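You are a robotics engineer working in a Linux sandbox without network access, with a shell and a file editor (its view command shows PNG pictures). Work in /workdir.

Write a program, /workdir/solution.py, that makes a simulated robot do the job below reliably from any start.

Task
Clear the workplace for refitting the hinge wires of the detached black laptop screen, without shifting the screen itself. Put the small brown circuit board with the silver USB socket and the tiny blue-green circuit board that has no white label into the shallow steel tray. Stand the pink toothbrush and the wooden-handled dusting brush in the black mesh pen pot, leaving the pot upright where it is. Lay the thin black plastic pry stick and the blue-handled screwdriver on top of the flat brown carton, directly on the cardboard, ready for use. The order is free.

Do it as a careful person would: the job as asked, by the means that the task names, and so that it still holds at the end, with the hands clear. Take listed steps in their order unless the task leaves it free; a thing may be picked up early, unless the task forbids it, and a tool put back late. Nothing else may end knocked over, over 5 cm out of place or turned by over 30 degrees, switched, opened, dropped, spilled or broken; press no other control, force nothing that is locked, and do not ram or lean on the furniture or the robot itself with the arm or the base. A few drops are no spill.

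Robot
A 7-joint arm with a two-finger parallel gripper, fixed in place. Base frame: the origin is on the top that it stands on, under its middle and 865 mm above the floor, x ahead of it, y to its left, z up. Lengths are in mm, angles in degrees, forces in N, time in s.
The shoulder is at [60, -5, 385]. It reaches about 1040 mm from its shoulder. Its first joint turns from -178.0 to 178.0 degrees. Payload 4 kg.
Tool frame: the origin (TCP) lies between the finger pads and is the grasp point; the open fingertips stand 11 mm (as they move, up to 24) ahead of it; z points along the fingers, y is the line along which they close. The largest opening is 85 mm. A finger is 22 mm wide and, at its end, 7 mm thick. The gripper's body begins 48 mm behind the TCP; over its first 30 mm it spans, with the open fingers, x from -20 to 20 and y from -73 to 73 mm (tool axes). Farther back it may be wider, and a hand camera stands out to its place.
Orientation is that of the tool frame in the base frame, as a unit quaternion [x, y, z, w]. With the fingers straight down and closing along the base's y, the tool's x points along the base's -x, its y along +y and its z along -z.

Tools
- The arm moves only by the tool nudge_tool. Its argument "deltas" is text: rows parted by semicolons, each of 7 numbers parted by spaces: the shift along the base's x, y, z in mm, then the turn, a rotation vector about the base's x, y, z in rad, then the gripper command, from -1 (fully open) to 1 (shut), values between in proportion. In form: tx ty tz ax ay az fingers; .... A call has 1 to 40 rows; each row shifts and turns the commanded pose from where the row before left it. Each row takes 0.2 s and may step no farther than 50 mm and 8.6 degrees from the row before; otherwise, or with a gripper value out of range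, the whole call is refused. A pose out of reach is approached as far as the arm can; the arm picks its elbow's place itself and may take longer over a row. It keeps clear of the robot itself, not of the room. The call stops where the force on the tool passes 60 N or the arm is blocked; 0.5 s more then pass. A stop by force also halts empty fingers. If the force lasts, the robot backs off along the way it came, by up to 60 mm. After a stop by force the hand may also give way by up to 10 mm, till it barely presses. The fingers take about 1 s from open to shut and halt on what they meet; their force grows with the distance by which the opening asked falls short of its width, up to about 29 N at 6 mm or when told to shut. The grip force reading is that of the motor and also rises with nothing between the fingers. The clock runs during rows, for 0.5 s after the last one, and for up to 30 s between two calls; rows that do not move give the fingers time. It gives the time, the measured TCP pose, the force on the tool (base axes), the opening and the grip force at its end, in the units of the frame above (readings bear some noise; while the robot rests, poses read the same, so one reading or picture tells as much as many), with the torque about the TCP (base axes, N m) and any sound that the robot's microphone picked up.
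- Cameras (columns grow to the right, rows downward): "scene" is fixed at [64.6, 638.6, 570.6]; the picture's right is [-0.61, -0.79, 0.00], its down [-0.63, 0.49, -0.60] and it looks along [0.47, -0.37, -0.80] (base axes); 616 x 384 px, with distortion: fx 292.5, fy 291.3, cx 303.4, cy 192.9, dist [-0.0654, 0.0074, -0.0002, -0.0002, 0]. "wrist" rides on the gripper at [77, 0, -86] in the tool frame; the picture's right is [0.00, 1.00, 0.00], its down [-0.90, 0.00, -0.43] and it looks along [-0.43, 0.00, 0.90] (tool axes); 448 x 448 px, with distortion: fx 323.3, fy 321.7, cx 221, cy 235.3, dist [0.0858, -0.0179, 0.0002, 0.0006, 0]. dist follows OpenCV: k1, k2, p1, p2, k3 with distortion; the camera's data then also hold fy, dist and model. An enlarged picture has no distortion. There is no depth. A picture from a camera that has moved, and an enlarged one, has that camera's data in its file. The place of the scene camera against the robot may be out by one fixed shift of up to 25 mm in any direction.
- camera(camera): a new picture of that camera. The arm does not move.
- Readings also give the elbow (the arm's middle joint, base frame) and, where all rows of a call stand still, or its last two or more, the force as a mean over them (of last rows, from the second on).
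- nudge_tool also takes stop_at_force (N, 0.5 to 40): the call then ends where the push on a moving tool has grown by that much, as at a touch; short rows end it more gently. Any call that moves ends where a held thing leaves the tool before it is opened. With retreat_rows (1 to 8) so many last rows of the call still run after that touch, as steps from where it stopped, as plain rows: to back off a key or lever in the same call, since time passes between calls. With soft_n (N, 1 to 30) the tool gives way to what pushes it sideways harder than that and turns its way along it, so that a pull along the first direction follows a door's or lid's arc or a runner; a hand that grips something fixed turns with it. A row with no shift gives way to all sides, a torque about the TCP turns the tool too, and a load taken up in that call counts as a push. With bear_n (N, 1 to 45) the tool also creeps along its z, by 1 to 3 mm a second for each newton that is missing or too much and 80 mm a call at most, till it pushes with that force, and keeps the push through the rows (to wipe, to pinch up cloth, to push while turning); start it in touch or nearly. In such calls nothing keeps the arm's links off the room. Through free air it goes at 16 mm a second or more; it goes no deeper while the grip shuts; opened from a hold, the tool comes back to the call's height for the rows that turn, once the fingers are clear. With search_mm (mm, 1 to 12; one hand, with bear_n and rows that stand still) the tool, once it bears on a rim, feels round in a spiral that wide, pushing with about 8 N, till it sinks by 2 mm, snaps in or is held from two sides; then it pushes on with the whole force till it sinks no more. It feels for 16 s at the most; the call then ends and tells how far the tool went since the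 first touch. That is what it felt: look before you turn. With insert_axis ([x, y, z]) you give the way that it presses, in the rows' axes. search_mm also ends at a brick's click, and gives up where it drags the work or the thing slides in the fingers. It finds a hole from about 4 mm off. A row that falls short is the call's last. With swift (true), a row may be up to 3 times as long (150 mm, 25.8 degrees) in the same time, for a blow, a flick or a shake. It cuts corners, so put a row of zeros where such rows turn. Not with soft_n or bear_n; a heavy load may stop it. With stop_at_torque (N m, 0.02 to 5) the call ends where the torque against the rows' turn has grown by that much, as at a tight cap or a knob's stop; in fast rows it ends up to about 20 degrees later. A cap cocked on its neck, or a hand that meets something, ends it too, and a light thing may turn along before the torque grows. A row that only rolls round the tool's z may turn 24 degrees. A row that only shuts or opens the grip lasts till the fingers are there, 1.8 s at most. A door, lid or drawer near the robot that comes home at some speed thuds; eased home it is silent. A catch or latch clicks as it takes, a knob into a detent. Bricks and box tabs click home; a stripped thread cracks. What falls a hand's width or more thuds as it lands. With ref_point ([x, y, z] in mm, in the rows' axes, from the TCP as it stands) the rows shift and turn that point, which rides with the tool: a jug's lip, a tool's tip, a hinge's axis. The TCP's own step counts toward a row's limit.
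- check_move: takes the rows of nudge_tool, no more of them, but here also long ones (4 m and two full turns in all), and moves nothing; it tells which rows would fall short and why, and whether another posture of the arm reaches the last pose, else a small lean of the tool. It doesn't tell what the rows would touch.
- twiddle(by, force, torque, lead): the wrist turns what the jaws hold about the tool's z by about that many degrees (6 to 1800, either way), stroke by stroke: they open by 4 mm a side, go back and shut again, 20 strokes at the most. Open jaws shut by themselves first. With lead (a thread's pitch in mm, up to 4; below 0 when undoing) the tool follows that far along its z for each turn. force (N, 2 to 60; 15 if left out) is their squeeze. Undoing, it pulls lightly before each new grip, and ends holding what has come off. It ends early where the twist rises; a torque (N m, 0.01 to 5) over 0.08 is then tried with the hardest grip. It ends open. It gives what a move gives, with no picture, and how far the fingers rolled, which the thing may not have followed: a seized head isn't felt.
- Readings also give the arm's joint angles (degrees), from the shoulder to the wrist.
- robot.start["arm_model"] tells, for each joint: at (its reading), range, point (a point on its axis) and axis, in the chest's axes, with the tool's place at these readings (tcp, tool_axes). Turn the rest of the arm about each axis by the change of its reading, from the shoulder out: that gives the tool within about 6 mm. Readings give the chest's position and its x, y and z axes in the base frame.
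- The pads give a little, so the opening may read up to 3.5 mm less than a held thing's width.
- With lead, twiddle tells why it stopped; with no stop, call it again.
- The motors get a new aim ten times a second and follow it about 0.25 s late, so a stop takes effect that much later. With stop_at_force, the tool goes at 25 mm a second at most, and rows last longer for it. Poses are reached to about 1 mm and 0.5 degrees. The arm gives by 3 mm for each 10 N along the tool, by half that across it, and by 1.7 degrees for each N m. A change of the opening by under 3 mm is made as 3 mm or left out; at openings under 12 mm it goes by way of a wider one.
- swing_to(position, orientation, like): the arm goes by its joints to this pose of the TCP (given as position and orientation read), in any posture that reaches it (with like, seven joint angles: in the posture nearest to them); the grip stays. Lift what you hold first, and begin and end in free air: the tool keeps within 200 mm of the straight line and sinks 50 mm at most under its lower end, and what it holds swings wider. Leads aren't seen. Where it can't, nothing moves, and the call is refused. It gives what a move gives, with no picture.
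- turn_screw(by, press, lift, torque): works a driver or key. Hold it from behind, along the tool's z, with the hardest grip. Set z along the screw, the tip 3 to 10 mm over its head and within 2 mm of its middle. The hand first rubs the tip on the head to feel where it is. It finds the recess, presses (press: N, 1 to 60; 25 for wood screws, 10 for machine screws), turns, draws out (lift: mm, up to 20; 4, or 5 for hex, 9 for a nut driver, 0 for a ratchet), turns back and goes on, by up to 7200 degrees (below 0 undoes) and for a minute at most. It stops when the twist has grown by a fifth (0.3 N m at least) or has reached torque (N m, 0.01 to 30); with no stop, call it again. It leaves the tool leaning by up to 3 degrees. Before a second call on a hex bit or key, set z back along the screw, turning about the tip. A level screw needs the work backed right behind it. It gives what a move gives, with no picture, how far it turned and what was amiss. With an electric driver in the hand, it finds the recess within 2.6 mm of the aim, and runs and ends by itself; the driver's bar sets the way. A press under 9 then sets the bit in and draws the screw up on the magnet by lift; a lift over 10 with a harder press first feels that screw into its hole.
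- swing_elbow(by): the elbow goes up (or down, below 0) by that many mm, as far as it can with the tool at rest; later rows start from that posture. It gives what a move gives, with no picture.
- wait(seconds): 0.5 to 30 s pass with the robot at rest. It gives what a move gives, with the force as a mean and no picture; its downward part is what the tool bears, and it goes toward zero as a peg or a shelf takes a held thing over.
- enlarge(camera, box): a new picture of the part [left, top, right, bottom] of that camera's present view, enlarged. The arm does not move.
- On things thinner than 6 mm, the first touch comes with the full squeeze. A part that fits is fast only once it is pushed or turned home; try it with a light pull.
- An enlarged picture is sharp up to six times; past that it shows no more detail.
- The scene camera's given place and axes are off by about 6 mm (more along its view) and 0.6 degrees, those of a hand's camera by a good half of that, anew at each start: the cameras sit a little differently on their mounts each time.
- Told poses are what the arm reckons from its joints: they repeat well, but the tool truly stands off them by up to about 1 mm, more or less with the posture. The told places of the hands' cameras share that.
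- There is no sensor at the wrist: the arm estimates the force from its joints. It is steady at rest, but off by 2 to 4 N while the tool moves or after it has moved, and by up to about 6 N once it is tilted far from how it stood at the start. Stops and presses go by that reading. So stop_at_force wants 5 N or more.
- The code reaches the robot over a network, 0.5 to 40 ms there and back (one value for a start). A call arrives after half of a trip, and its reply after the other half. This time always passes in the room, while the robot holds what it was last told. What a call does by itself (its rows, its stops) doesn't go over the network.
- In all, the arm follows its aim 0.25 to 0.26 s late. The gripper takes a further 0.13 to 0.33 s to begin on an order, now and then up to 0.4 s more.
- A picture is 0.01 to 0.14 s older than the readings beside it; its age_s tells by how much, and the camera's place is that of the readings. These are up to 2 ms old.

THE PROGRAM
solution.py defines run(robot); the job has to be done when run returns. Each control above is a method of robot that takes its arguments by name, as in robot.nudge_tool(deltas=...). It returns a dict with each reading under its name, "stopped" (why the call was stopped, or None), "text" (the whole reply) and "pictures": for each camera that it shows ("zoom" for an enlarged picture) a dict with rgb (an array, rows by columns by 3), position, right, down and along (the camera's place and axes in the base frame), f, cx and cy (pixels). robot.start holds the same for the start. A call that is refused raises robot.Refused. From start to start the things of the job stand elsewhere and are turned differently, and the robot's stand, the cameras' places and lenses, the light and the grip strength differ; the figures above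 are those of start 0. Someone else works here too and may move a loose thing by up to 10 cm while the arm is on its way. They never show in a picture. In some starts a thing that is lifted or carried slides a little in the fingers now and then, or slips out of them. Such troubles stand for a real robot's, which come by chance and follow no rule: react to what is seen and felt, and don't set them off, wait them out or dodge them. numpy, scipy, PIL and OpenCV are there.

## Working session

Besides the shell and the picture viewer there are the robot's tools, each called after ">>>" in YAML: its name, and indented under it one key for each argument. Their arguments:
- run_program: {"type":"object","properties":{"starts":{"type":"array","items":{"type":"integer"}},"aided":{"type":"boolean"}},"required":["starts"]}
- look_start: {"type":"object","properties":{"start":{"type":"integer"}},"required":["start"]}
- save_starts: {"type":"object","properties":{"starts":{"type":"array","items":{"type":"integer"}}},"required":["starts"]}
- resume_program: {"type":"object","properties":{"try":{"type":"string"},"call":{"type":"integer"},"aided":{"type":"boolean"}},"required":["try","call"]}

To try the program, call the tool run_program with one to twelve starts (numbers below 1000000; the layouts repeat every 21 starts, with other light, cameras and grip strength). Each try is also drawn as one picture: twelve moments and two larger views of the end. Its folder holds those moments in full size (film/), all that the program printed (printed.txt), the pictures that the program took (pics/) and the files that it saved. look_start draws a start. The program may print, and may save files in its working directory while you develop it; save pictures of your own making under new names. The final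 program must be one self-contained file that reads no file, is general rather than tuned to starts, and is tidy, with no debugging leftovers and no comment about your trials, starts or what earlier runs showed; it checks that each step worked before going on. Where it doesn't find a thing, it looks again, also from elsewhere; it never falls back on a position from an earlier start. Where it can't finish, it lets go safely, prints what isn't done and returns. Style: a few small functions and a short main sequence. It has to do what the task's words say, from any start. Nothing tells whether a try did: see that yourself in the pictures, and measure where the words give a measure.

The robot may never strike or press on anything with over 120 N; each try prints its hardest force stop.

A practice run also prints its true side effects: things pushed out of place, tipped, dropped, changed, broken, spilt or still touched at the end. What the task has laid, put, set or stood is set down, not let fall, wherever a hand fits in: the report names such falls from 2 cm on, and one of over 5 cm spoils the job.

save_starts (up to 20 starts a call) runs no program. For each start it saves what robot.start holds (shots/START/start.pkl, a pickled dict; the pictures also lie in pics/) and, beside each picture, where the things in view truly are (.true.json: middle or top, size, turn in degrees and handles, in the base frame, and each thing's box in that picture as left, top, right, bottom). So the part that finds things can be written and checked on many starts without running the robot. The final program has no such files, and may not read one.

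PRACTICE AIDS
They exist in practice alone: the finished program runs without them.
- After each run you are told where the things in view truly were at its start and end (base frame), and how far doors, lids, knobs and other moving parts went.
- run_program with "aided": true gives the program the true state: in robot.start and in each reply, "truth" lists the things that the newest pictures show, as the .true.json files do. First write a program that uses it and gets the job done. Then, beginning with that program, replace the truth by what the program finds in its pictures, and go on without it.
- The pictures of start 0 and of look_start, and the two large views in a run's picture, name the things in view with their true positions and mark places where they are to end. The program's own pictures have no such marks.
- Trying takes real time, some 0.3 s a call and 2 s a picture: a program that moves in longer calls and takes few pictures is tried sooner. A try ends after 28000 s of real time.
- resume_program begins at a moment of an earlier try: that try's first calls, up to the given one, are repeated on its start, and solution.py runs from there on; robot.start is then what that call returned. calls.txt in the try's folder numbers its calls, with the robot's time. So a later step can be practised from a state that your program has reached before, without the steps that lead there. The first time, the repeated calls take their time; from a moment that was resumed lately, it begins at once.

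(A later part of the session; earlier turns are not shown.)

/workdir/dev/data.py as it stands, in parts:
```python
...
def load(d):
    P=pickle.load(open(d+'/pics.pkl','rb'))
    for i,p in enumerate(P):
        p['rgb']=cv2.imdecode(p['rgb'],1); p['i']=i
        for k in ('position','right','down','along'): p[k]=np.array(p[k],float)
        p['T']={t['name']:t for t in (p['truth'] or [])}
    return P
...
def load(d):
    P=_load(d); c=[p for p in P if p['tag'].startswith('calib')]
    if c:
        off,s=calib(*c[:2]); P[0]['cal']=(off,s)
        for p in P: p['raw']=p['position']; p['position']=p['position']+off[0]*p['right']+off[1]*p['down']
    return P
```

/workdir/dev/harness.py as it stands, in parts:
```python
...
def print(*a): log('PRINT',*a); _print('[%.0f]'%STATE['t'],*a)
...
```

View /workdir/runs/046_start113/film.png

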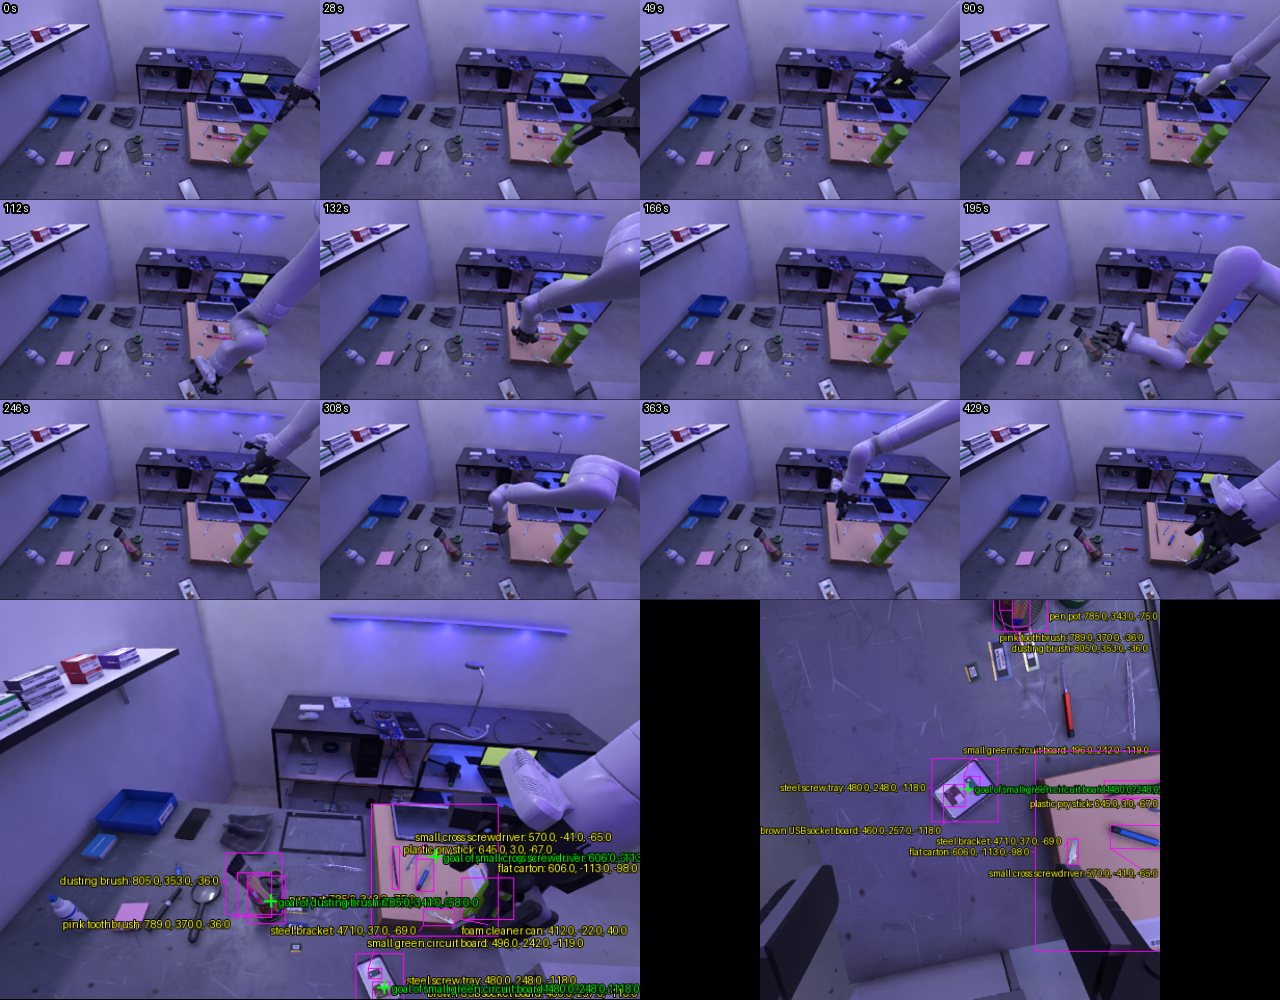

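>>> run_program:
  starts: [121,122,123,124,125,126,127,128,129,130,131]

```text
start 121: the program ran to its end; ended at 357 s after 218 calls; force stops 0; side effects: none; picture: runs/047_start121/film.png
truly, at the start (base frame, mm): brown USB socket board middle [665.0, -112.0, -61.0], turned 106.0 degrees; screw tray top [544.0, 375.0, -121.0], turned -49.0 degrees; small green circuit board middle [612.0, 34.0, -69.0], turned -3.0 degrees; steel screw tray middle [544.0, 375.0, -118.0], turned -49.0 degrees; pink toothbrush middle [497.0, -40.0, -63.0], turned 44.0 degrees; pen pot middle [749.0, 378.0, -75.0], turned -45.0 degrees; dusting brush middle [487.0, -116.0, -64.0], turned 37.0 degrees; plastic pry stick middle [710.0, 174.0, -123.0], turned 46.0 degrees; flat carton middle [571.0, -78.0, -98.0], turned -45.0 degrees; small cross screwdriver middle [474.0, 241.0, -119.0], turned -142.0 degrees; foam can cap middle [377.0, 13.0, 157.0], turned 39.0 degrees; foam cleaner can middle [377.0, 13.0, 40.0], turned 39.0 degrees; steel bracket middle [436.0, 73.0, -69.0], turned 20.0 degrees; rubber bumper middle [463.0, 0.0, -69.0], turned -58.0 degrees; curved tweezers middle [593.0, -31.0, -69.0], turned -75.0 degrees; curved tweezers leg middle [592.0, -31.0, -66.0], turned to -0.0 degrees (shut 0.0, open 3.0)
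truly, at the end (base frame, mm): brown USB socket board middle [534.0, 394.0, -118.0], turned 130.0 degrees; screw tray top [545.0, 375.0, -121.0], turned -50.0 degrees; small green circuit board middle [558.0, 357.0, -119.0], turned 39.0 degrees; steel screw tray middle [545.0, 375.0, -118.0], turned -50.0 degrees; pink toothbrush middle [752.0, 403.0, -39.0], turned 28.0 degrees; pen pot middle [749.0, 377.0, -75.0], turned -45.0 degrees; dusting brush middle [770.0, 386.0, -36.0], turned 28.0 degrees; plastic pry stick middle [613.0, 36.0, -68.0], turned -45.0 degrees; flat carton middle [571.0, -78.0, -98.0], turned -45.0 degrees; small cross screwdriver middle [537.0, -5.0, -65.0], turned 105.0 degrees; foam can cap middle [377.0, 13.0, 157.0], turned 39.0 degrees; wireless card middle [622.0, 382.0, -124.0], turned -39.0 degrees
truly, parts that move: curved tweezers leg turns from 0 (shut) to 3 (open) degrees: -0 at the start, -0 to -0 on the way, -0 at the end; far hinge arm turns from 0 (shut) to 120 (open) degrees: 0 at the start, 0 to 0 on the way, 0 at the end; far hinge inner screw turns from 0 (shut) to 720 (open) degrees: 0 at the start, 0 to 0 on the way, 0 at the end; far hinge outer screw turns from 0 (shut) to 720 (open) degrees: 0 at the start, 0 to 0 on the way, 0 at the end; straight tweezers leg turns from 0 (shut) to 3 (open) degrees: -0 at the start, -0 to -0 on the way, -0 at the end
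All done.

start 122: the program ran to its end; ended at 425 s after 265 calls; force stops 0; side effects: none; picture: runs/047_start122/film.png
truly, at the start (base frame, mm): brown USB socket board middle [704.0, -188.0, -61.0], turned 92.0 degrees; screw tray top [616.0, 285.0, -121.0], turned -63.0 degrees; small green circuit board middle [518.0, 146.0, -69.0], turned -58.0 degrees; steel screw tray middle [616.0, 285.0, -118.0], turned -63.0 degrees; pink toothbrush middle [497.0, -40.0, -63.0], turned 44.0 degrees; pen pot middle [749.0, 378.0, -75.0], turned -45.0 degrees; dusting brush middle [487.0, -116.0, -64.0], turned 37.0 degrees; plastic pry stick middle [710.0, 174.0, -123.0], turned 46.0 degrees; flat carton middle [571.0, -78.0, -98.0], turned -45.0 degrees; small cross screwdriver middle [684.0, 196.0, -119.0], turned 49.0 degrees; foam can cap middle [377.0, 13.0, 157.0], turned 39.0 degrees; foam cleaner can middle [377.0, 13.0, 40.0], turned 39.0 degrees; steel bracket middle [436.0, 73.0, -69.0], turned 20.0 degrees; rubber bumper middle [463.0, 0.0, -69.0], turned -58.0 degrees; curved tweezers middle [593.0, -31.0, -69.0], turned -75.0 degrees; curved tweezers leg middle [592.0, -31.0, -66.0], turned to -0.0 degrees (shut 0.0, open 3.0)
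truly, at the end (base frame, mm): brown USB socket board middle [608.0, 307.0, -118.0], turned 27.0 degrees; screw tray top [618.0, 285.0, -121.0], turned -63.0 degrees; small green circuit board middle [624.0, 264.0, -119.0], turned -63.0 degrees; steel screw tray middle [618.0, 285.0, -118.0], turned -63.0 degrees; pink toothbrush middle [752.0, 405.0, -37.0], turned 32.0 degrees; pen pot middle [749.0, 378.0, -75.0], turned -45.0 degrees; dusting brush middle [769.0, 388.0, -36.0], turned 32.0 degrees; plastic pry stick middle [600.0, 46.0, -68.0], turned -45.0 degrees; flat carton middle [571.0, -78.0, -98.0], turned -45.0 degrees; small cross screwdriver middle [534.0, -6.0, -65.0], turned -76.0 degrees; foam can cap middle [377.0, 13.0, 157.0], turned 39.0 degrees; foam cleaner can middle [377.0, 13.0, 40.0], turned 39.0 degrees; small star screwdriver middle [668.0, 220.0, -119.0], turned 43.0 degrees; wireless card middle [622.0, 382.0, -124.0], turned -39.0 degrees; spare memory module middle [665.0, 354.0, -124.0], turned -45.0 degrees; spare solid state drive middle [707.0, 325.0, -124.0], turned -42.0 degrees
truly, parts that move: curved tweezers leg turns from 0 (shut) to 3 (open) degrees: -0 at the start, -0 to -0 on the way, -0 at the end; straight tweezers leg turns from 0 (shut) to 3 (open) degrees: -0 at the start, -0 to -0 on the way, -0 at the end; far hinge arm turns from 0 (shut) to 120 (open) degrees: 0 at the start, 0 to 0 on the way, 0 at the end; far hinge inner screw turns from 0 (shut) to 720 (open) degrees: 0 at the start, 0 to 0 on the way, 0 at the end; far hinge outer screw turns from 0 (shut) to 720 (open) degrees: 0 at the start, 0 to 0 on the way, 0 at the end
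blue-green board: the blue-green board slipped out
blue-green board: the blue-green board slipped out
All done.

start 123: the program ran to its end; ended at 461 s after 285 calls; force stops 0; side effects: none; picture: runs/047_start123/film.png
truly, at the start (base frame, mm): brown USB socket board middle [773.0, -158.0, -61.0], turned 149.0 degrees; screw tray top [546.0, 363.0, -121.0], turned 72.0 degrees; small green circuit board middle [569.0, 93.0, -69.0], turned 72.0 degrees; steel screw tray middle [546.0, 363.0, -118.0], turned 72.0 degrees; pink toothbrush middle [532.0, -5.0, -63.0], turned 44.0 degrees; pen pot middle [785.0, 413.0, -75.0], turned -45.0 degrees; dusting brush middle [522.0, -81.0, -64.0], turned 37.0 degrees; plastic pry stick middle [745.0, 210.0, -123.0], turned 46.0 degrees; flat carton middle [606.0, -42.0, -98.0], turned -45.0 degrees; small cross screwdriver middle [720.0, 231.0, -119.0], turned 49.0 degrees; foam can cap middle [412.0, 49.0, 157.0], turned 39.0 degrees; foam cleaner can middle [412.0, 49.0, 40.0], turned 39.0 degrees; steel bracket middle [471.0, 108.0, -69.0], turned 20.0 degrees; rubber bumper middle [499.0, 36.0, -69.0], turned -58.0 degrees
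truly, at the end (base frame, mm): brown USB socket board middle [539.0, 341.0, -118.0], turned -108.0 degrees; screw tray top [546.0, 364.0, -121.0], turned 72.0 degrees; small green circuit board middle [549.0, 379.0, -119.0], turned -19.0 degrees; steel screw tray middle [546.0, 364.0, -118.0], turned 72.0 degrees; pink toothbrush middle [786.0, 440.0, -37.0], turned 28.0 degrees; pen pot middle [784.0, 413.0, -75.0], turned -45.0 degrees; dusting brush middle [804.0, 424.0, -36.0], turned 31.0 degrees; plastic pry stick middle [568.0, 30.0, -68.0], turned -75.0 degrees; flat carton middle [606.0, -42.0, -98.0], turned -45.0 degrees; small cross screwdriver middle [647.0, 71.0, -65.0], turned -45.0 degrees; foam can cap middle [412.0, 49.0, 157.0], turned 39.0 degrees; foam cleaner can middle [412.0, 49.0, 40.0], turned 39.0 degrees; steel bracket middle [471.0, 108.0, -69.0], turned 20.0 degrees
truly, parts that move: curved tweezers leg turns from 0 (shut) to 3 (open) degrees: -0 at the start, -0 to -0 on the way, -0 at the end; far hinge arm turns from 0 (shut) to 120 (open) degrees: 0 at the start, 0 to 0 on the way, 0 at the end; far hinge inner screw turns from 0 (shut) to 720 (open) degrees: 0 at the start, 0 to 0 on the way, 0 at the end; far hinge outer screw turns from 0 (shut) to 720 (open) degrees: 0 at the start, 0 to 0 on the way, 0 at the end; straight tweezers leg turns from 0 (shut) to 3 (open) degrees: -0 at the start, -0 to -0 on the way, -0 at the end; near hinge arm turns from 0 (shut) to 120 (open) degrees: 0 at the start, 0 to 0 on the way, 0 at the end
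pry stick: the pry stick slipped out
All done.

start 124: the program ran to its end; ended at 338 s after 210 calls; force stops 0; side effects: none; picture: runs/047_start124/film.png
truly, at the start (base frame, mm): brown USB socket board middle [612.0, -299.0, -61.0], turned 8.0 degrees; screw tray top [493.0, 313.0, -121.0], turned 89.0 degrees; small green circuit board middle [508.0, 88.0, -69.0], turned -176.0 degrees; steel screw tray middle [493.0, 313.0, -118.0], turned 89.0 degrees; pink toothbrush middle [497.0, -40.0, -63.0], turned 44.0 degrees; pen pot middle [749.0, 378.0, -75.0], turned -45.0 degrees; dusting brush middle [487.0, -116.0, -64.0], turned 37.0 degrees; plastic pry stick middle [710.0, 174.0, -123.0], turned 46.0 degrees; flat carton middle [571.0, -78.0, -98.0], turned -45.0 degrees; small cross screwdriver middle [658.0, 164.0, -119.0], turned 47.0 degrees; foam can cap middle [377.0, 13.0, 157.0], turned 39.0 degrees; foam cleaner can middle [377.0, 13.0, 40.0], turned 39.0 degrees; steel bracket middle [436.0, 73.0, -69.0], turned 20.0 degrees; rubber bumper middle [463.0, 0.0, -69.0], turned -58.0 degrees; curved tweezers middle [593.0, -31.0, -69.0], turned -75.0 degrees; curved tweezers leg middle [592.0, -31.0, -66.0], turned to -0.0 degrees (shut 0.0, open 3.0)
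truly, at the end (base frame, mm): brown USB socket board middle [497.0, 332.0, -118.0], turned 29.0 degrees; screw tray top [493.0, 313.0, -121.0], turned 89.0 degrees; small green circuit board middle [491.0, 292.0, -119.0], turned 178.0 degrees; steel screw tray middle [493.0, 313.0, -118.0], turned 89.0 degrees; pink toothbrush middle [753.0, 405.0, -35.0], turned 30.0 degrees; pen pot middle [749.0, 378.0, -75.0], turned -45.0 degrees; dusting brush middle [769.0, 388.0, -36.0], turned 31.0 degrees; plastic pry stick middle [516.0, 46.0, -68.0], turned 15.0 degrees; flat carton middle [571.0, -78.0, -98.0], turned -45.0 degrees; small cross screwdriver middle [502.0, -72.0, -65.0], turned -45.0 degrees; foam can cap middle [377.0, 13.0, 157.0], turned 39.0 degrees; foam cleaner can middle [377.0, 13.0, 40.0], turned 39.0 degrees; steel bracket middle [436.0, 73.0, -69.0], turned 20.0 degrees
truly, parts that move: curved tweezers leg turns from 0 (shut) to 3 (open) degrees: -0 at the start, -0 to -0 on the way, -0 at the end; near hinge inner screw turns from 0 (shut) to 720 (open) degrees: 0 at the start, 0 to 0 on the way, 0 at the end; near hinge outer screw turns from 0 (shut) to 720 (open) degrees: 0 at the start, 0 to 0 on the way, 0 at the end; near hinge arm turns from 0 (shut) to 120 (open) degrees: 0 at the start, 0 to 0 on the way, 0 at the end; straight tweezers leg turns from 0 (shut) to 3 (open) degrees: -0 at the start, -0 to -0 on the way, -0 at the end
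All done.

start 125: the program ran to its end; ended at 366 s after 216 calls; force stops 0; side effects: none; picture: runs/047_start125/film.png
truly, at the start (base frame, mm): brown USB socket board middle [646.0, -177.0, -61.0], turned -137.0 degrees; screw tray top [500.0, 285.0, -121.0], turned -109.0 degrees; small green circuit board middle [475.0, 47.0, -69.0], turned 75.0 degrees; steel screw tray middle [500.0, 285.0, -118.0], turned -109.0 degrees; pink toothbrush middle [403.0, -95.0, -63.0], turned -135.0 degrees; pen pot middle [714.0, 342.0, -75.0], turned -45.0 degrees; dusting brush middle [451.0, -152.0, -64.0], turned 37.0 degrees; plastic pry stick middle [674.0, 139.0, -123.0], turned 46.0 degrees; flat carton middle [535.0, -113.0, -98.0], turned -45.0 degrees; small cross screwdriver middle [649.0, 160.0, -119.0], turned 49.0 degrees; foam can cap middle [341.0, -22.0, 157.0], turned 39.0 degrees; foam cleaner can middle [341.0, -22.0, 40.0], turned 39.0 degrees; curved tweezers leg middle [557.0, -66.0, -66.0], turned to -0.0 degrees (shut 0.0, open 3.0); curved tweezers middle [558.0, -67.0, -69.0], turned -75.0 degrees; rubber bumper middle [428.0, -35.0, -69.0], turned -58.0 degrees; screen panel middle [606.0, -245.0, -66.0], turned -45.0 degrees
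truly, at the end (base frame, mm): brown USB socket board middle [501.0, 307.0, -118.0], turned 70.0 degrees; screw tray top [499.0, 285.0, -121.0], turned -109.0 degrees; small green circuit board middle [490.0, 266.0, -119.0], turned 161.0 degrees; steel screw tray middle [499.0, 285.0, -118.0], turned -109.0 degrees; pink toothbrush middle [718.0, 370.0, -36.0], turned 33.0 degrees; pen pot middle [714.0, 342.0, -75.0], turned -45.0 degrees; dusting brush middle [734.0, 352.0, -36.0], turned 29.0 degrees; plastic pry stick middle [573.0, 2.0, -68.0], turned -45.0 degrees; flat carton middle [535.0, -113.0, -98.0], turned -45.0 degrees; small cross screwdriver middle [498.0, -41.0, -65.0], turned -75.0 degrees; foam can cap middle [341.0, -22.0, 157.0], turned 39.0 degrees; foam cleaner can middle [341.0, -22.0, 40.0], turned 39.0 degrees; wireless card middle [587.0, 346.0, -124.0], turned -39.0 degrees
truly, parts that move: curved tweezers leg turns from 0 (shut) to 3 (open) degrees: -0 at the start, -0 to -0 on the way, -0 at the end; straight tweezers leg turns from 0 (shut) to 3 (open) degrees: -0 at the start, -0 to -0 on the way, -0 at the end; far hinge arm turns from 0 (shut) to 120 (open) degrees: 0 at the start, 0 to 0 on the way, 0 at the end; far hinge inner screw turns from 0 (shut) to 720 (open) degrees: 0 at the start, 0 to 0 on the way, 0 at the end; far hinge outer screw turns from 0 (shut) to 720 (open) degrees: 0 at the start, 0 to 0 on the way, 0 at the end
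All done.

start 126: the program ran to its end; ended at 407 s after 245 calls; force stops 0; side effects: none; picture: runs/047_start126/film.png
truly, at the start (base frame, mm): brown USB socket board middle [655.0, 418.0, -61.0], turned 3.0 degrees; screw tray top [223.0, 615.0, -121.0], turned -50.0 degrees; small green circuit board middle [366.0, 432.0, -69.0], turned 176.0 degrees; steel screw tray middle [223.0, 615.0, -118.0], turned -50.0 degrees; pink toothbrush middle [430.0, 323.0, -63.0], turned 89.0 degrees; pen pot middle [313.0, 797.0, -75.0], turned 0.0 degrees; dusting brush middle [477.0, 262.0, -64.0], turned 82.0 degrees; plastic pry stick middle [429.0, 625.0, -123.0], turned 91.0 degrees; flat carton middle [508.0, 348.0, -98.0], turned 0.0 degrees; small cross screwdriver middle [396.0, 622.0, -119.0], turned 94.0 degrees; foam can cap middle [307.0, 276.0, 157.0], turned 84.0 degrees; foam cleaner can middle [307.0, 276.0, 40.0], turned 84.0 degrees; steel bracket middle [307.0, 360.0, -69.0], turned 65.0 degrees; rubber bumper middle [378.0, 328.0, -69.0], turned -13.0 degrees; curved tweezers middle [492.0, 397.0, -69.0], turned -30.0 degrees; curved tweezers leg middle [491.0, 397.0, -66.0], turned to -0.0 degrees (shut 0.0, open 3.0)
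truly, at the end (base frame, mm): brown USB socket board middle [213.0, 631.0, -118.0], turned 69.0 degrees; screw tray top [222.0, 615.0, -121.0], turned -51.0 degrees; small green circuit board middle [235.0, 597.0, -119.0], turned -141.0 degrees; steel screw tray middle [222.0, 615.0, -118.0], turned -51.0 degrees; pink toothbrush middle [298.0, 821.0, -35.0], turned 76.0 degrees; pen pot middle [313.0, 798.0, -75.0], turned 0.0 degrees; dusting brush middle [321.0, 818.0, -36.0], turned 73.0 degrees; plastic pry stick middle [437.0, 456.0, -67.0], turned 0.0 degrees; flat carton middle [509.0, 349.0, -98.0], turned 0.0 degrees; small cross screwdriver middle [430.0, 372.0, -65.0], turned -30.0 degrees; foam can cap middle [307.0, 276.0, 157.0], turned 84.0 degrees; foam cleaner can middle [307.0, 276.0, 40.0], turned 84.0 degrees; wireless card middle [220.0, 710.0, -124.0], turned 6.0 degrees; spare memory module middle [270.0, 720.0, -124.0], turned 0.0 degrees; small star screwdriver middle [367.0, 627.0, -119.0], turned 88.0 degrees
truly, parts that move: curved tweezers leg turns from 0 (shut) to 3 (open) degrees: -0 at the start, -0 to -0 on the way, -0 at the end; straight tweezers leg turns from 0 (shut) to 3 (open) degrees: -0 at the start, -0 to -0 on the way, -0 at the end; far hinge arm turns from 0 (shut) to 120 (open) degrees: 0 at the start, 0 to 0 on the way, 0 at the end; far hinge inner screw turns from 0 (shut) to 720 (open) degrees: 0 at the start, 0 to 0 on the way, 0 at the end; far hinge outer screw turns from 0 (shut) to 720 (open) degrees: 0 at the start, 0 to 0 on the way, 0 at the end
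pry stick: the pry stick slipped out
All done.

start 127: the program ran to its end; ended at 366 s after 213 calls; force stops 0; side effects: none; picture: runs/047_start127/film.png
truly, at the start (base frame, mm): brown USB socket board middle [648.0, 368.0, -61.0], turned -126.0 degrees; screw tray top [235.0, 594.0, -121.0], turned 153.0 degrees; small green circuit board middle [473.0, 469.0, -69.0], turned 25.0 degrees; steel screw tray middle [235.0, 594.0, -118.0], turned 153.0 degrees; pink toothbrush middle [430.0, 323.0, -63.0], turned 89.0 degrees; pen pot middle [313.0, 797.0, -75.0], turned 0.0 degrees; dusting brush middle [477.0, 262.0, -64.0], turned 82.0 degrees; plastic pry stick middle [439.0, 599.0, -123.0], turned 95.0 degrees; flat carton middle [508.0, 348.0, -98.0], turned 0.0 degrees; small cross screwdriver middle [396.0, 622.0, -119.0], turned 94.0 degrees; foam can cap middle [307.0, 276.0, 157.0], turned 84.0 degrees; foam cleaner can middle [307.0, 276.0, 40.0], turned 84.0 degrees; rubber bumper middle [378.0, 328.0, -69.0], turned -13.0 degrees; screen panel middle [652.0, 305.0, -66.0], turned 0.0 degrees; detached screen housing middle [652.0, 305.0, -66.0], turned 0.0 degrees; near hinge arm middle [748.0, 179.0, -61.0], turned to 0.0 degrees (shut 0.0, open 120.0)
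truly, at the end (base frame, mm): brown USB socket board middle [255.0, 589.0, -118.0], turned -116.0 degrees; screw tray top [235.0, 595.0, -121.0], turned 153.0 degrees; small green circuit board middle [213.0, 606.0, -119.0], turned -118.0 degrees; steel screw tray middle [235.0, 595.0, -118.0], turned 153.0 degrees; pink toothbrush middle [296.0, 819.0, -36.0], turned 74.0 degrees; pen pot middle [313.0, 797.0, -75.0], turned 0.0 degrees; dusting brush middle [320.0, 817.0, -36.0], turned 74.0 degrees; plastic pry stick middle [384.0, 395.0, -68.0], turned 60.0 degrees; flat carton middle [509.0, 349.0, -98.0], turned 0.0 degrees; small cross screwdriver middle [457.0, 301.0, -65.0], turned 1.0 degrees; foam can cap middle [307.0, 276.0, 157.0], turned 84.0 degrees; foam cleaner can middle [307.0, 276.0, 40.0], turned 84.0 degrees; steel bracket middle [307.0, 360.0, -69.0], turned 65.0 degrees; small star screwdriver middle [367.0, 627.0, -119.0], turned 88.0 degrees
truly, parts that move: near hinge arm turns from 0 (shut) to 120 (open) degrees: 0 at the start, 0 to 0 on the way, 0 at the end; curved tweezers leg turns from 0 (shut) to 3 (open) degrees: -0 at the start, -0 to -0 on the way, -0 at the end; far hinge arm turns from 0 (shut) to 120 (open) degrees: 0 at the start, 0 to 0 on the way, 0 at the end; far hinge inner screw turns from 0 (shut) to 720 (open) degrees: 0 at the start, 0 to 0 on the way, 0 at the end; far hinge outer screw turns from 0 (shut) to 720 (open) degrees: 0 at the start, 0 to 0 on the way, 0 at the end; straight tweezers leg turns from 0 (shut) to 3 (open) degrees: -0 at the start, -0 to -0 on the way, -0 at the end
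All done.

start 128: the program ran to its end; ended at 382 s after 237 calls; force stops 0; side effects: none; picture: runs/047_start128/film.png
truly, at the start (base frame, mm): brown USB socket board middle [802.0, -173.0, -61.0], turned -32.0 degrees; screw tray top [708.0, 302.0, -121.0], turned -178.0 degrees; small green circuit board middle [695.0, 126.0, -69.0], turned -174.0 degrees; steel screw tray middle [708.0, 302.0, -118.0], turned -178.0 degrees; pink toothbrush middle [603.0, -5.0, -63.0], turned 44.0 degrees; pen pot middle [855.0, 413.0, -75.0], turned -45.0 degrees; dusting brush middle [593.0, -81.0, -64.0], turned 37.0 degrees; plastic pry stick middle [798.0, 191.0, -123.0], turned -126.0 degrees; flat carton middle [677.0, -42.0, -98.0], turned -45.0 degrees; small cross screwdriver middle [638.0, 380.0, -119.0], turned 58.0 degrees; foam can cap middle [483.0, 49.0, 157.0], turned 39.0 degrees; foam cleaner can middle [483.0, 49.0, 40.0], turned 39.0 degrees; screen panel middle [747.0, -174.0, -66.0], turned -45.0 degrees; rubber bumper middle [569.0, 35.0, -69.0], turned -58.0 degrees; detached screen housing middle [748.0, -175.0, -66.0], turned -45.0 degrees; curved tweezers leg middle [698.0, 4.0, -66.0], turned to -0.0 degrees (shut 0.0, open 3.0)
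truly, at the end (base frame, mm): brown USB socket board middle [728.0, 307.0, -118.0], turned 3.0 degrees; screw tray top [709.0, 302.0, -121.0], turned -179.0 degrees; small green circuit board middle [684.0, 303.0, -119.0], turned -88.0 degrees; steel screw tray middle [709.0, 302.0, -118.0], turned -179.0 degrees; pink toothbrush middle [858.0, 441.0, -36.0], turned 25.0 degrees; pen pot middle [856.0, 413.0, -75.0], turned -45.0 degrees; dusting brush middle [875.0, 424.0, -36.0], turned 30.0 degrees; plastic pry stick middle [709.0, 80.0, -68.0], turned 135.0 degrees; flat carton middle [677.0, -42.0, -98.0], turned -45.0 degrees; small cross screwdriver middle [639.0, 29.0, -65.0], turned -75.0 degrees; foam can cap middle [483.0, 49.0, 157.0], turned 39.0 degrees; foam cleaner can middle [483.0, 49.0, 40.0], turned 39.0 degrees; small star screwdriver middle [774.0, 255.0, -119.0], turned 43.0 degrees; spare memory module middle [771.0, 389.0, -124.0], turned -45.0 degrees; steel bracket middle [542.0, 108.0, -69.0], turned 20.0 degrees; wireless card middle [728.0, 417.0, -124.0], turned -39.0 degrees
truly, parts that move: curved tweezers leg turns from 0 (shut) to 3 (open) degrees: -0 at the start, -0 to -0 on the way, -0 at the end; straight tweezers leg turns from 0 (shut) to 3 (open) degrees: -0 at the start, -0 to -0 on the way, -0 at the end; far hinge arm turns from 0 (shut) to 120 (open) degrees: 0 at the start, 0 to 0 on the way, 0 at the end; far hinge inner screw turns from 0 (shut) to 720 (open) degrees: 0 at the start, 0 to 0 on the way, 0 at the end; far hinge outer screw turns from 0 (shut) to 720 (open) degrees: 0 at the start, 0 to 0 on the way, 0 at the end
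dusting brush: the dusting brush slipped out
All done.

start 129: the program ran to its end; ended at 503 s after 306 calls; force stops 0; side effects: none; picture: runs/047_start129/film.png
truly, at the start (base frame, mm): screw tray top [488.0, 249.0, -121.0], turned -80.0 degrees; small green circuit board middle [512.0, -7.0, -69.0], turned 170.0 degrees; steel screw tray middle [488.0, 249.0, -118.0], turned -80.0 degrees; pink toothbrush middle [532.0, -76.0, -63.0], turned 44.0 degrees; pen pot middle [785.0, 342.0, -75.0], turned -45.0 degrees; dusting brush middle [522.0, -152.0, -64.0], turned 37.0 degrees; plastic pry stick middle [745.0, 139.0, -123.0], turned 46.0 degrees; flat carton middle [606.0, -113.0, -98.0], turned -45.0 degrees; small cross screwdriver middle [617.0, 193.0, -119.0], turned 78.0 degrees; foam can cap middle [412.0, -22.0, 157.0], turned 39.0 degrees; foam cleaner can middle [412.0, -22.0, 40.0], turned 39.0 degrees; steel bracket middle [471.0, 38.0, -69.0], turned 20.0 degrees; rubber bumper middle [499.0, -35.0, -69.0], turned -58.0 degrees; curved tweezers middle [629.0, -67.0, -69.0], turned -75.0 degrees; curved tweezers leg middle [628.0, -66.0, -66.0], turned to -0.0 degrees (shut 0.0, open 3.0); small star screwdriver middle [703.0, 184.0, -119.0], turned 43.0 degrees
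truly, at the end (base frame, mm): brown USB socket board middle [485.0, 272.0, -118.0], turned 9.0 degrees; screw tray top [488.0, 249.0, -121.0], turned -81.0 degrees; small green circuit board middle [491.0, 227.0, -119.0], turned 9.0 degrees; steel screw tray middle [488.0, 249.0, -118.0], turned -81.0 degrees; pink toothbrush middle [793.0, 369.0, -36.0], turned 25.0 degrees; pen pot middle [785.0, 342.0, -75.0], turned -45.0 degrees; dusting brush middle [806.0, 349.0, -36.0], turned 22.0 degrees; plastic pry stick middle [648.0, -1.0, -68.0], turned -45.0 degrees; flat carton middle [606.0, -113.0, -98.0], turned -45.0 degrees; small cross screwdriver middle [544.0, -67.0, -65.0], turned -75.0 degrees; foam can cap middle [412.0, -22.0, 157.0], turned 39.0 degrees; foam cleaner can middle [412.0, -22.0, 40.0], turned 39.0 degrees; steel bracket middle [471.0, 38.0, -69.0], turned 20.0 degrees
truly, parts that move: curved tweezers leg turns from 0 (shut) to 3 (open) degrees: -0 at the start, -0 to -0 on the way, -0 at the end; straight tweezers leg turns from 0 (shut) to 3 (open) degrees: -0 at the start, -0 to -0 on the way, -0 at the end; far hinge arm turns from 0 (shut) to 120 (open) degrees: 0 at the start, 0 to 0 on the way, 0 at the end; near hinge inner screw turns from 0 (shut) to 720 (open) degrees: 0 at the start, 0 to 0 on the way, 0 at the end; near hinge outer screw turns from 0 (shut) to 720 (open) degrees: 0 at the start, 0 to 0 on the way, 0 at the end; near hinge arm turns from 0 (shut) to 120 (open) degrees: 0 at the start, 0 to 0 on the way, 0 at the end
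blue-green board: the blue-green board slipped out
pry stick: the pry stick slipped out
screwdriver: the screwdriver slipped out
All done.

start 130: the program ran to its end; ended at 346 s after 214 calls; force stops 0; side effects: none; picture: runs/047_start130/film.png
truly, at the start (base frame, mm): brown USB socket board middle [631.0, -260.0, -61.0], turned -95.0 degrees; screw tray top [619.0, 222.0, -121.0], turned -157.0 degrees; small green circuit board middle [561.0, 19.0, -69.0], turned -122.0 degrees; steel screw tray middle [619.0, 222.0, -118.0], turned -157.0 degrees; pink toothbrush middle [532.0, -76.0, -63.0], turned 44.0 degrees; pen pot middle [785.0, 342.0, -75.0], turned -45.0 degrees; dusting brush middle [522.0, -152.0, -64.0], turned 37.0 degrees; plastic pry stick middle [745.0, 139.0, -123.0], turned 46.0 degrees; flat carton middle [606.0, -113.0, -98.0], turned -45.0 degrees; small cross screwdriver middle [720.0, 161.0, -119.0], turned 49.0 degrees; foam can cap middle [412.0, -22.0, 157.0], turned 39.0 degrees; foam cleaner can middle [412.0, -22.0, 40.0], turned 39.0 degrees; near hinge arm middle [656.0, -403.0, -61.0], turned to 0.0 degrees (shut 0.0, open 120.0); screen panel middle [677.0, -245.0, -66.0], turned -45.0 degrees; detached screen housing middle [677.0, -245.0, -66.0], turned -45.0 degrees; short curled black aerial wire middle [700.0, -360.0, -62.0]
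truly, at the end (base frame, mm): brown USB socket board middle [638.0, 233.0, -118.0], turned 23.0 degrees; screw tray top [620.0, 222.0, -121.0], turned -157.0 degrees; small green circuit board middle [599.0, 214.0, -119.0], turned -67.0 degrees; steel screw tray middle [620.0, 222.0, -118.0], turned -157.0 degrees; pink toothbrush middle [791.0, 370.0, -35.0], turned 28.0 degrees; pen pot middle [785.0, 342.0, -75.0], turned -45.0 degrees; dusting brush middle [805.0, 350.0, -36.0], turned 26.0 degrees; plastic pry stick middle [637.0, 12.0, -68.0], turned -45.0 degrees; flat carton middle [606.0, -113.0, -98.0], turned -45.0 degrees; small cross screwdriver middle [569.0, -42.0, -65.0], turned -75.0 degrees; foam can cap middle [412.0, -22.0, 157.0], turned 39.0 degrees; foam cleaner can middle [412.0, -22.0, 40.0], turned 39.0 degrees; small star screwdriver middle [703.0, 184.0, -119.0], turned 43.0 degrees; steel bracket middle [471.0, 38.0, -69.0], turned 20.0 degrees; spare memory module middle [700.0, 318.0, -124.0], turned -45.0 degrees; wireless card middle [657.0, 347.0, -124.0], turned -39.0 degrees
truly, parts that move: near hinge arm turns from 0 (shut) to 120 (open) degrees: 0 at the start, 0 to 0 on the way, 0 at the end; curved tweezers leg turns from 0 (shut) to 3 (open) degrees: -0 at the start, -0 to -0 on the way, -0 at the end; straight tweezers leg turns from 0 (shut) to 3 (open) degrees: -0 at the start, -0 to -0 on the way, -0 at the end; near hinge inner screw turns from 0 (shut) to 720 (open) degrees: 0 at the start, 0 to 0 on the way, 0 at the end; near hinge outer screw turns from 0 (shut) to 720 (open) degrees: 0 at the start, 0 to 0 on the way, 0 at the end
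All done.

start 131: the program ran to its end; ended at 351 s after 213 calls; force stops 0; side effects: none; picture: runs/047_start131/film.png
truly, at the start (base frame, mm): brown USB socket board middle [670.0, -115.0, -61.0], turned 122.0 degrees; screw tray top [538.0, 371.0, -121.0], turned -108.0 degrees; small green circuit board middle [736.0, 95.0, -69.0], turned -53.0 degrees; steel screw tray middle [538.0, 371.0, -118.0], turned -108.0 degrees; pink toothbrush middle [567.0, 31.0, -63.0], turned 44.0 degrees; pen pot middle [820.0, 448.0, -75.0], turned -45.0 degrees; dusting brush middle [557.0, -46.0, -64.0], turned 37.0 degrees; plastic pry stick middle [752.0, 246.0, -123.0], turned 52.0 degrees; flat carton middle [641.0, -7.0, -98.0], turned -45.0 degrees; small cross screwdriver middle [661.0, 331.0, -119.0], turned 85.0 degrees; foam can cap middle [447.0, 84.0, 157.0], turned 39.0 degrees; foam cleaner can middle [447.0, 84.0, 40.0], turned 39.0 degrees; rubber bumper middle [534.0, 71.0, -69.0], turned -58.0 degrees; steel bracket middle [506.0, 144.0, -69.0], turned 20.0 degrees; curved tweezers leg middle [663.0, 40.0, -66.0], turned to -0.0 degrees (shut 0.0, open 3.0); curved tweezers middle [664.0, 39.0, -69.0], turned -75.0 degrees
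truly, at the end (base frame, mm): brown USB socket board middle [533.0, 351.0, -118.0], turned -107.0 degrees; screw tray top [538.0, 372.0, -121.0], turned -108.0 degrees; small green circuit board middle [541.0, 390.0, -119.0], turned -18.0 degrees; steel screw tray middle [538.0, 372.0, -118.0], turned -108.0 degrees; pink toothbrush middle [821.0, 476.0, -35.0], turned 33.0 degrees; pen pot middle [820.0, 449.0, -75.0], turned -45.0 degrees; dusting brush middle [838.0, 461.0, -36.0], turned 35.0 degrees; plastic pry stick middle [588.0, 116.0, -68.0], turned 15.0 degrees; flat carton middle [641.0, -7.0, -98.0], turned -45.0 degrees; small cross screwdriver middle [571.0, -3.0, -65.0], turned -45.0 degrees; foam can cap middle [447.0, 84.0, 157.0], turned 39.0 degrees; foam cleaner can middle [447.0, 84.0, 40.0], turned 39.0 degrees; steel bracket middle [506.0, 144.0, -69.0], turned 20.0 degrees
truly, parts that move: curved tweezers leg turns from 0 (shut) to 3 (open) degrees: -0 at the start, -0 to -0 on the way, -0 at the end; straight tweezers leg turns from 0 (shut) to 3 (open) degrees: -0 at the start, -0 to -0 on the way, -0 at the end; far hinge arm turns from 0 (shut) to 120 (open) degrees: 0 at the start, 0 to 0 on the way, 0 at the end
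All done.
```

```bash
cd /workdir && ls runs/047_start129 runs/047_start129/film && ls runs/047_start129/pics | head -5 && ls runs/047_start129/pics | wc -l && python3 -c "
from PIL import Image; import glob
for f in sorted(glob.glob('runs/047_start129/film/*'))[:20]:
    try: print(f, Image.open(f).size)
    except Exception as e: print(f)
"; cat runs/04[67]_start*/printed.txt | sort | uniq -c; grep -l slipped runs/04[67]_start*/printed.txt | wc -l
```

```text
runs/047_start129:
calls.txt
film
film.png
pics
printed.txt
solution.py

runs/047_start129/film:
00_0s.png
01_30s.png
02_58s.png
03_99s.png
04_117s.png
05_155s.png
06_187s.png
07_236s.png
08_277s.png
09_345s.png
10_409s.png
11_503s.png
000_scene.json
000_scene.png
000_wrist.json
000_wrist.png
006_zoom.json
186
runs/047_start129/film/00_0s.png (640, 400)
runs/047_start129/film/01_30s.png (640, 400)
runs/047_start129/film/02_58s.png (640, 400)
runs/047_start129/film/03_99s.png (640, 400)
runs/047_start129/film/04_117s.png (640, 400)
runs/047_start129/film/05_155s.png (640, 400)
runs/047_start129/film/06_187s.png (640, 400)
runs/047_start129/film/07_236s.png (640, 400)
runs/047_start129/film/08_277s.png (640, 400)
runs/047_start129/film/09_345s.png (640, 400)
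runs/047_start129/film/10_409s.png (640, 400)
runs/047_start129/film/11_503s.png (640, 400)
     21 All done.
      5 blue-green board: the blue-green board slipped out
      1 blue-green board: the fingers missed the blue-green board
      3 dusting brush: the dusting brush slipped out
      5 pry stick: the pry stick slipped out
      1 screwdriver: the screwdriver slipped out
      1 toothbrush: the toothbrush slipped out
9
```

View /workdir/runs/047_start129/film.png

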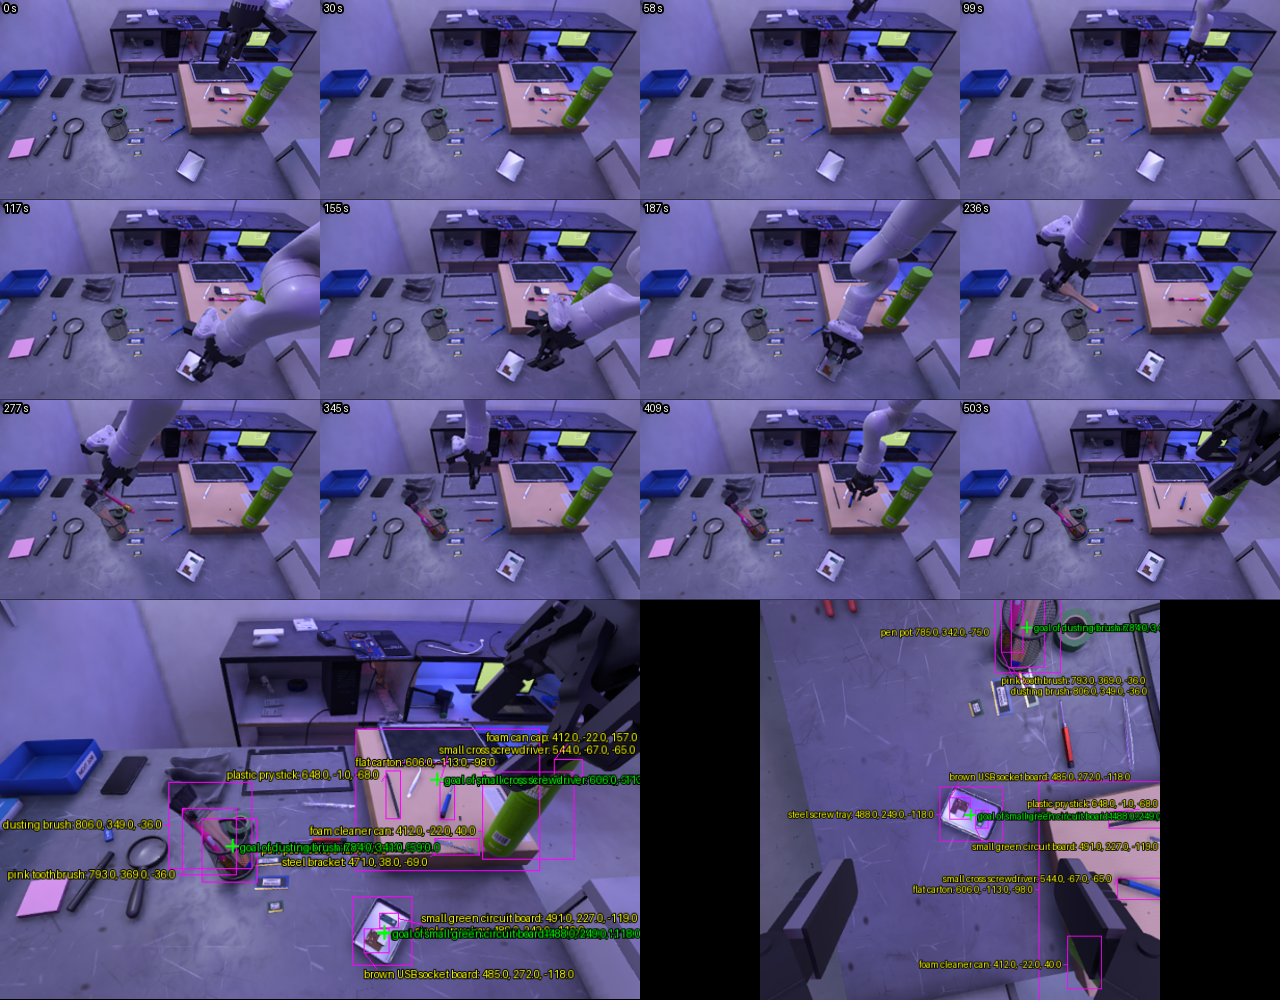

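```bash
cd /workdir && cat runs/047_start129/pics/000_scene.json; echo; cat > dev/screenshift.py <<'EOF'
"""Shift of the screen between early and late frames of the fixed camera, per try."""
import glob, json, sys, cv2, numpy as np
from scipy.optimize import minimize
CART = {111:(641,-78,-45),112:(571,-78,-45),113:(606,-113,-45),114:(571,-78,-45),115:(458,398,0),116:(571,-148,-45),117:(508,348,0),
118:(641,-78,-45),119:(606,-113,-45),120:(677,-42,-45),121:(571,-78,-45),122:(571,-78,-45),123:(606,-42,-45),124:(571,-78,-45),
125:(535,-113,-45),126:(508,348,0),127:(508,348,0),128:(677,-42,-45),129:(606,-113,-45),130:(606,-113,-45),131:(641,-7,-45)}
def R(a): a=np.radians(a); return np.array([[np.cos(a),-np.sin(a)],[np.sin(a),np.cos(a)]])
tiles=[]
for d in sorted(glob.glob('runs/04[67]_start*')):
    s=int(d.split('start')[1]); cam=json.load(open(d+'/pics/000_scene.json'))
    cx,cy,yaw=CART[s]; mid=np.array([cx,cy])+R(yaw)@[144,-43]
    A=np.array([cam['right'],cam['down'],cam['along']]); P=np.array(cam['position'])
    h,w=cv2.imread(d+'/pics/000_scene.png').shape[:2]
    fr=[cv2.imread(f).astype(np.float32) for f in sorted(glob.glob(d+'/film/*.png'))]
    k=fr[0].shape[0]/h
    def top(img,dx=0,dy=0):
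        u,v=np.meshgrid(np.arange(-125,126,1.),np.arange(-165,166,1.))
        xy=mid+np.stack([u+dx,v+dy],-1)@R(yaw).T
        L=(np.dstack([xy,np.full(u.shape,-64.)])-P)@A.T
        n=L[...,:2]/L[...,2:]; r2=(n**2).sum(-1,keepdims=True); D=cam.get('dist',[0,0]); n=n*(1+D[0]*r2+D[1]*r2**2)
        px=(n*[cam['f'],cam.get('fy',cam['f'])]+[cam['cx'],cam['cy']])*k
        return cv2.remap(img,px.astype(np.float32),None,cv2.INTER_CUBIC)
    T=[top(f) for f in fr]; med=np.median(T,0)
    bad=[(np.abs(t-med).mean(-1)>14).mean() for t in T]
    a=int(np.argmin(bad[:3])); late=[i for i in (11,10,9,8) if bad[i]<0.06] or [8+int(np.argmin(bad[8:]))]; b=late[0]
    mask=np.zeros(T[0].shape[:2],bool); mask[15:-15,15:-15]=1
    cost=lambda p: np.minimum(np.abs(top(fr[b],*p)-T[a]).mean(-1),12)[mask].mean()
    best=min(((cost((x,y)),x,y) for x in range(-12,13,3) for y in range(-12,13,3)))
    r=minimize(cost,best[1:],method='Nelder-Mead',options=dict(initial_simplex=np.array(best[1:])+[[0,0],[2,0],[0,2]],xatol=.05))
    print(s,'frames',a,b,'hidden %.2f %.2f'%(bad[a],bad[b]),'shift mm',r.x.round(1))
    tiles.append(cv2.resize(np.hstack([T[a],T[b]]),None,fx=.42,fy=.42))
cv2.imwrite('dev/o_screen.png',np.clip(np.vstack([np.hstack(tiles[i:i+7]) for i in (0,7,14)]),0,255).astype(np.uint8))
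EOF
python3 dev/screenshift.py
```

```text
{"position": [415.2, 484.5, 413.4], "right": [-0.7153, -0.6989, 0.0], "down": [-0.4974, 0.5091, -0.7024], "along": [0.4909, -0.5024, -0.7118], "f": 304.1, "cx": 303.4, "cy": 192.9, "fy": 302.9, "dist": [-0.0654, 0.0074, -0.0002, -0.0002, 0], "model": "radial", "age_s": 0.114}
111 frames 2 11 hidden 0.04 0.23 shift mm [-0.5  0.4]
112 frames 2 8 hidden 0.02 0.03 shift mm [0. 0.]
113 frames 2 8 hidden 0.02 0.00 shift mm [0. 0.]
114 frames 2 8 hidden 0.01 0.02 shift mm [0. 0.]
115 frames 2 9 hidden 0.01 0.01 shift mm [0. 0.]
116 frames 1 10 hidden 0.01 0.01 shift mm [0. 0.]
117 frames 2 11 hidden 0.01 0.38 shift mm [0.  0.6]
118 frames 2 9 hidden 0.00 0.13 shift mm [0. 0.]
119 frames 1 8 hidden 0.05 0.26 shift mm [0. 0.]
120 frames 2 8 hidden 0.01 0.01 shift mm [0. 0.]
121 frames 2 8 hidden 0.02 0.04 shift mm [0. 0.]
122 frames 2 9 hidden 0.01 0.02 shift mm [0. 0.]
123 frames 2 9 hidden 0.01 0.00 shift mm [0. 0.]
124 frames 1 9 hidden 0.01 0.01 shift mm [0. 0.]
125 frames 1 10 hidden 0.01 0.01 shift mm [0. 0.]
126 frames 1 9 hidden 0.01 0.00 shift mm [0. 0.]
127 frames 1 9 hidden 0.01 0.01 shift mm [0. 0.]
128 frames 1 10 hidden 0.02 0.01 shift mm [0. 0.]
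129 frames 1 9 hidden 0.01 0.00 shift mm [0. 0.]
130 frames 1 9 hidden 0.01 0.00 shift mm [0. 0.]
131 frames 1 8 hidden 0.01 0.01 shift mm [0. 0.]
```

View /workdir/dev/o_screen.png

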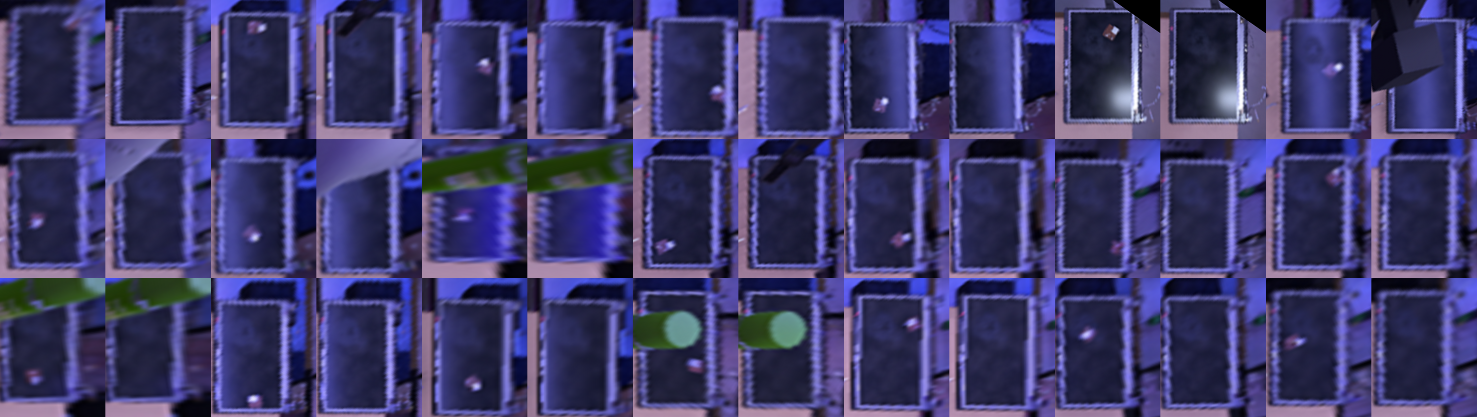

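```bash
cd /workdir && cmp solution.py runs/047_start131/solution.py && cmp solution.py runs/046_start111/solution.py && echo "solution.py is the tried file"; python3 -m pyflakes solution.py 2>/dev/null; grep -n "^import\|^from" solution.py; grep -c "open(" solution.py
```

```text
solution.py is the tried file
7:from collections import Counter, defaultdict, namedtuple
8:from contextlib import suppress
9:from functools import partial
10:from itertools import combinations
12:import cv2
13:import numpy as np
14:from scipy.optimize import least_squares
15:from scipy.spatial.transform import Rotation
0
```

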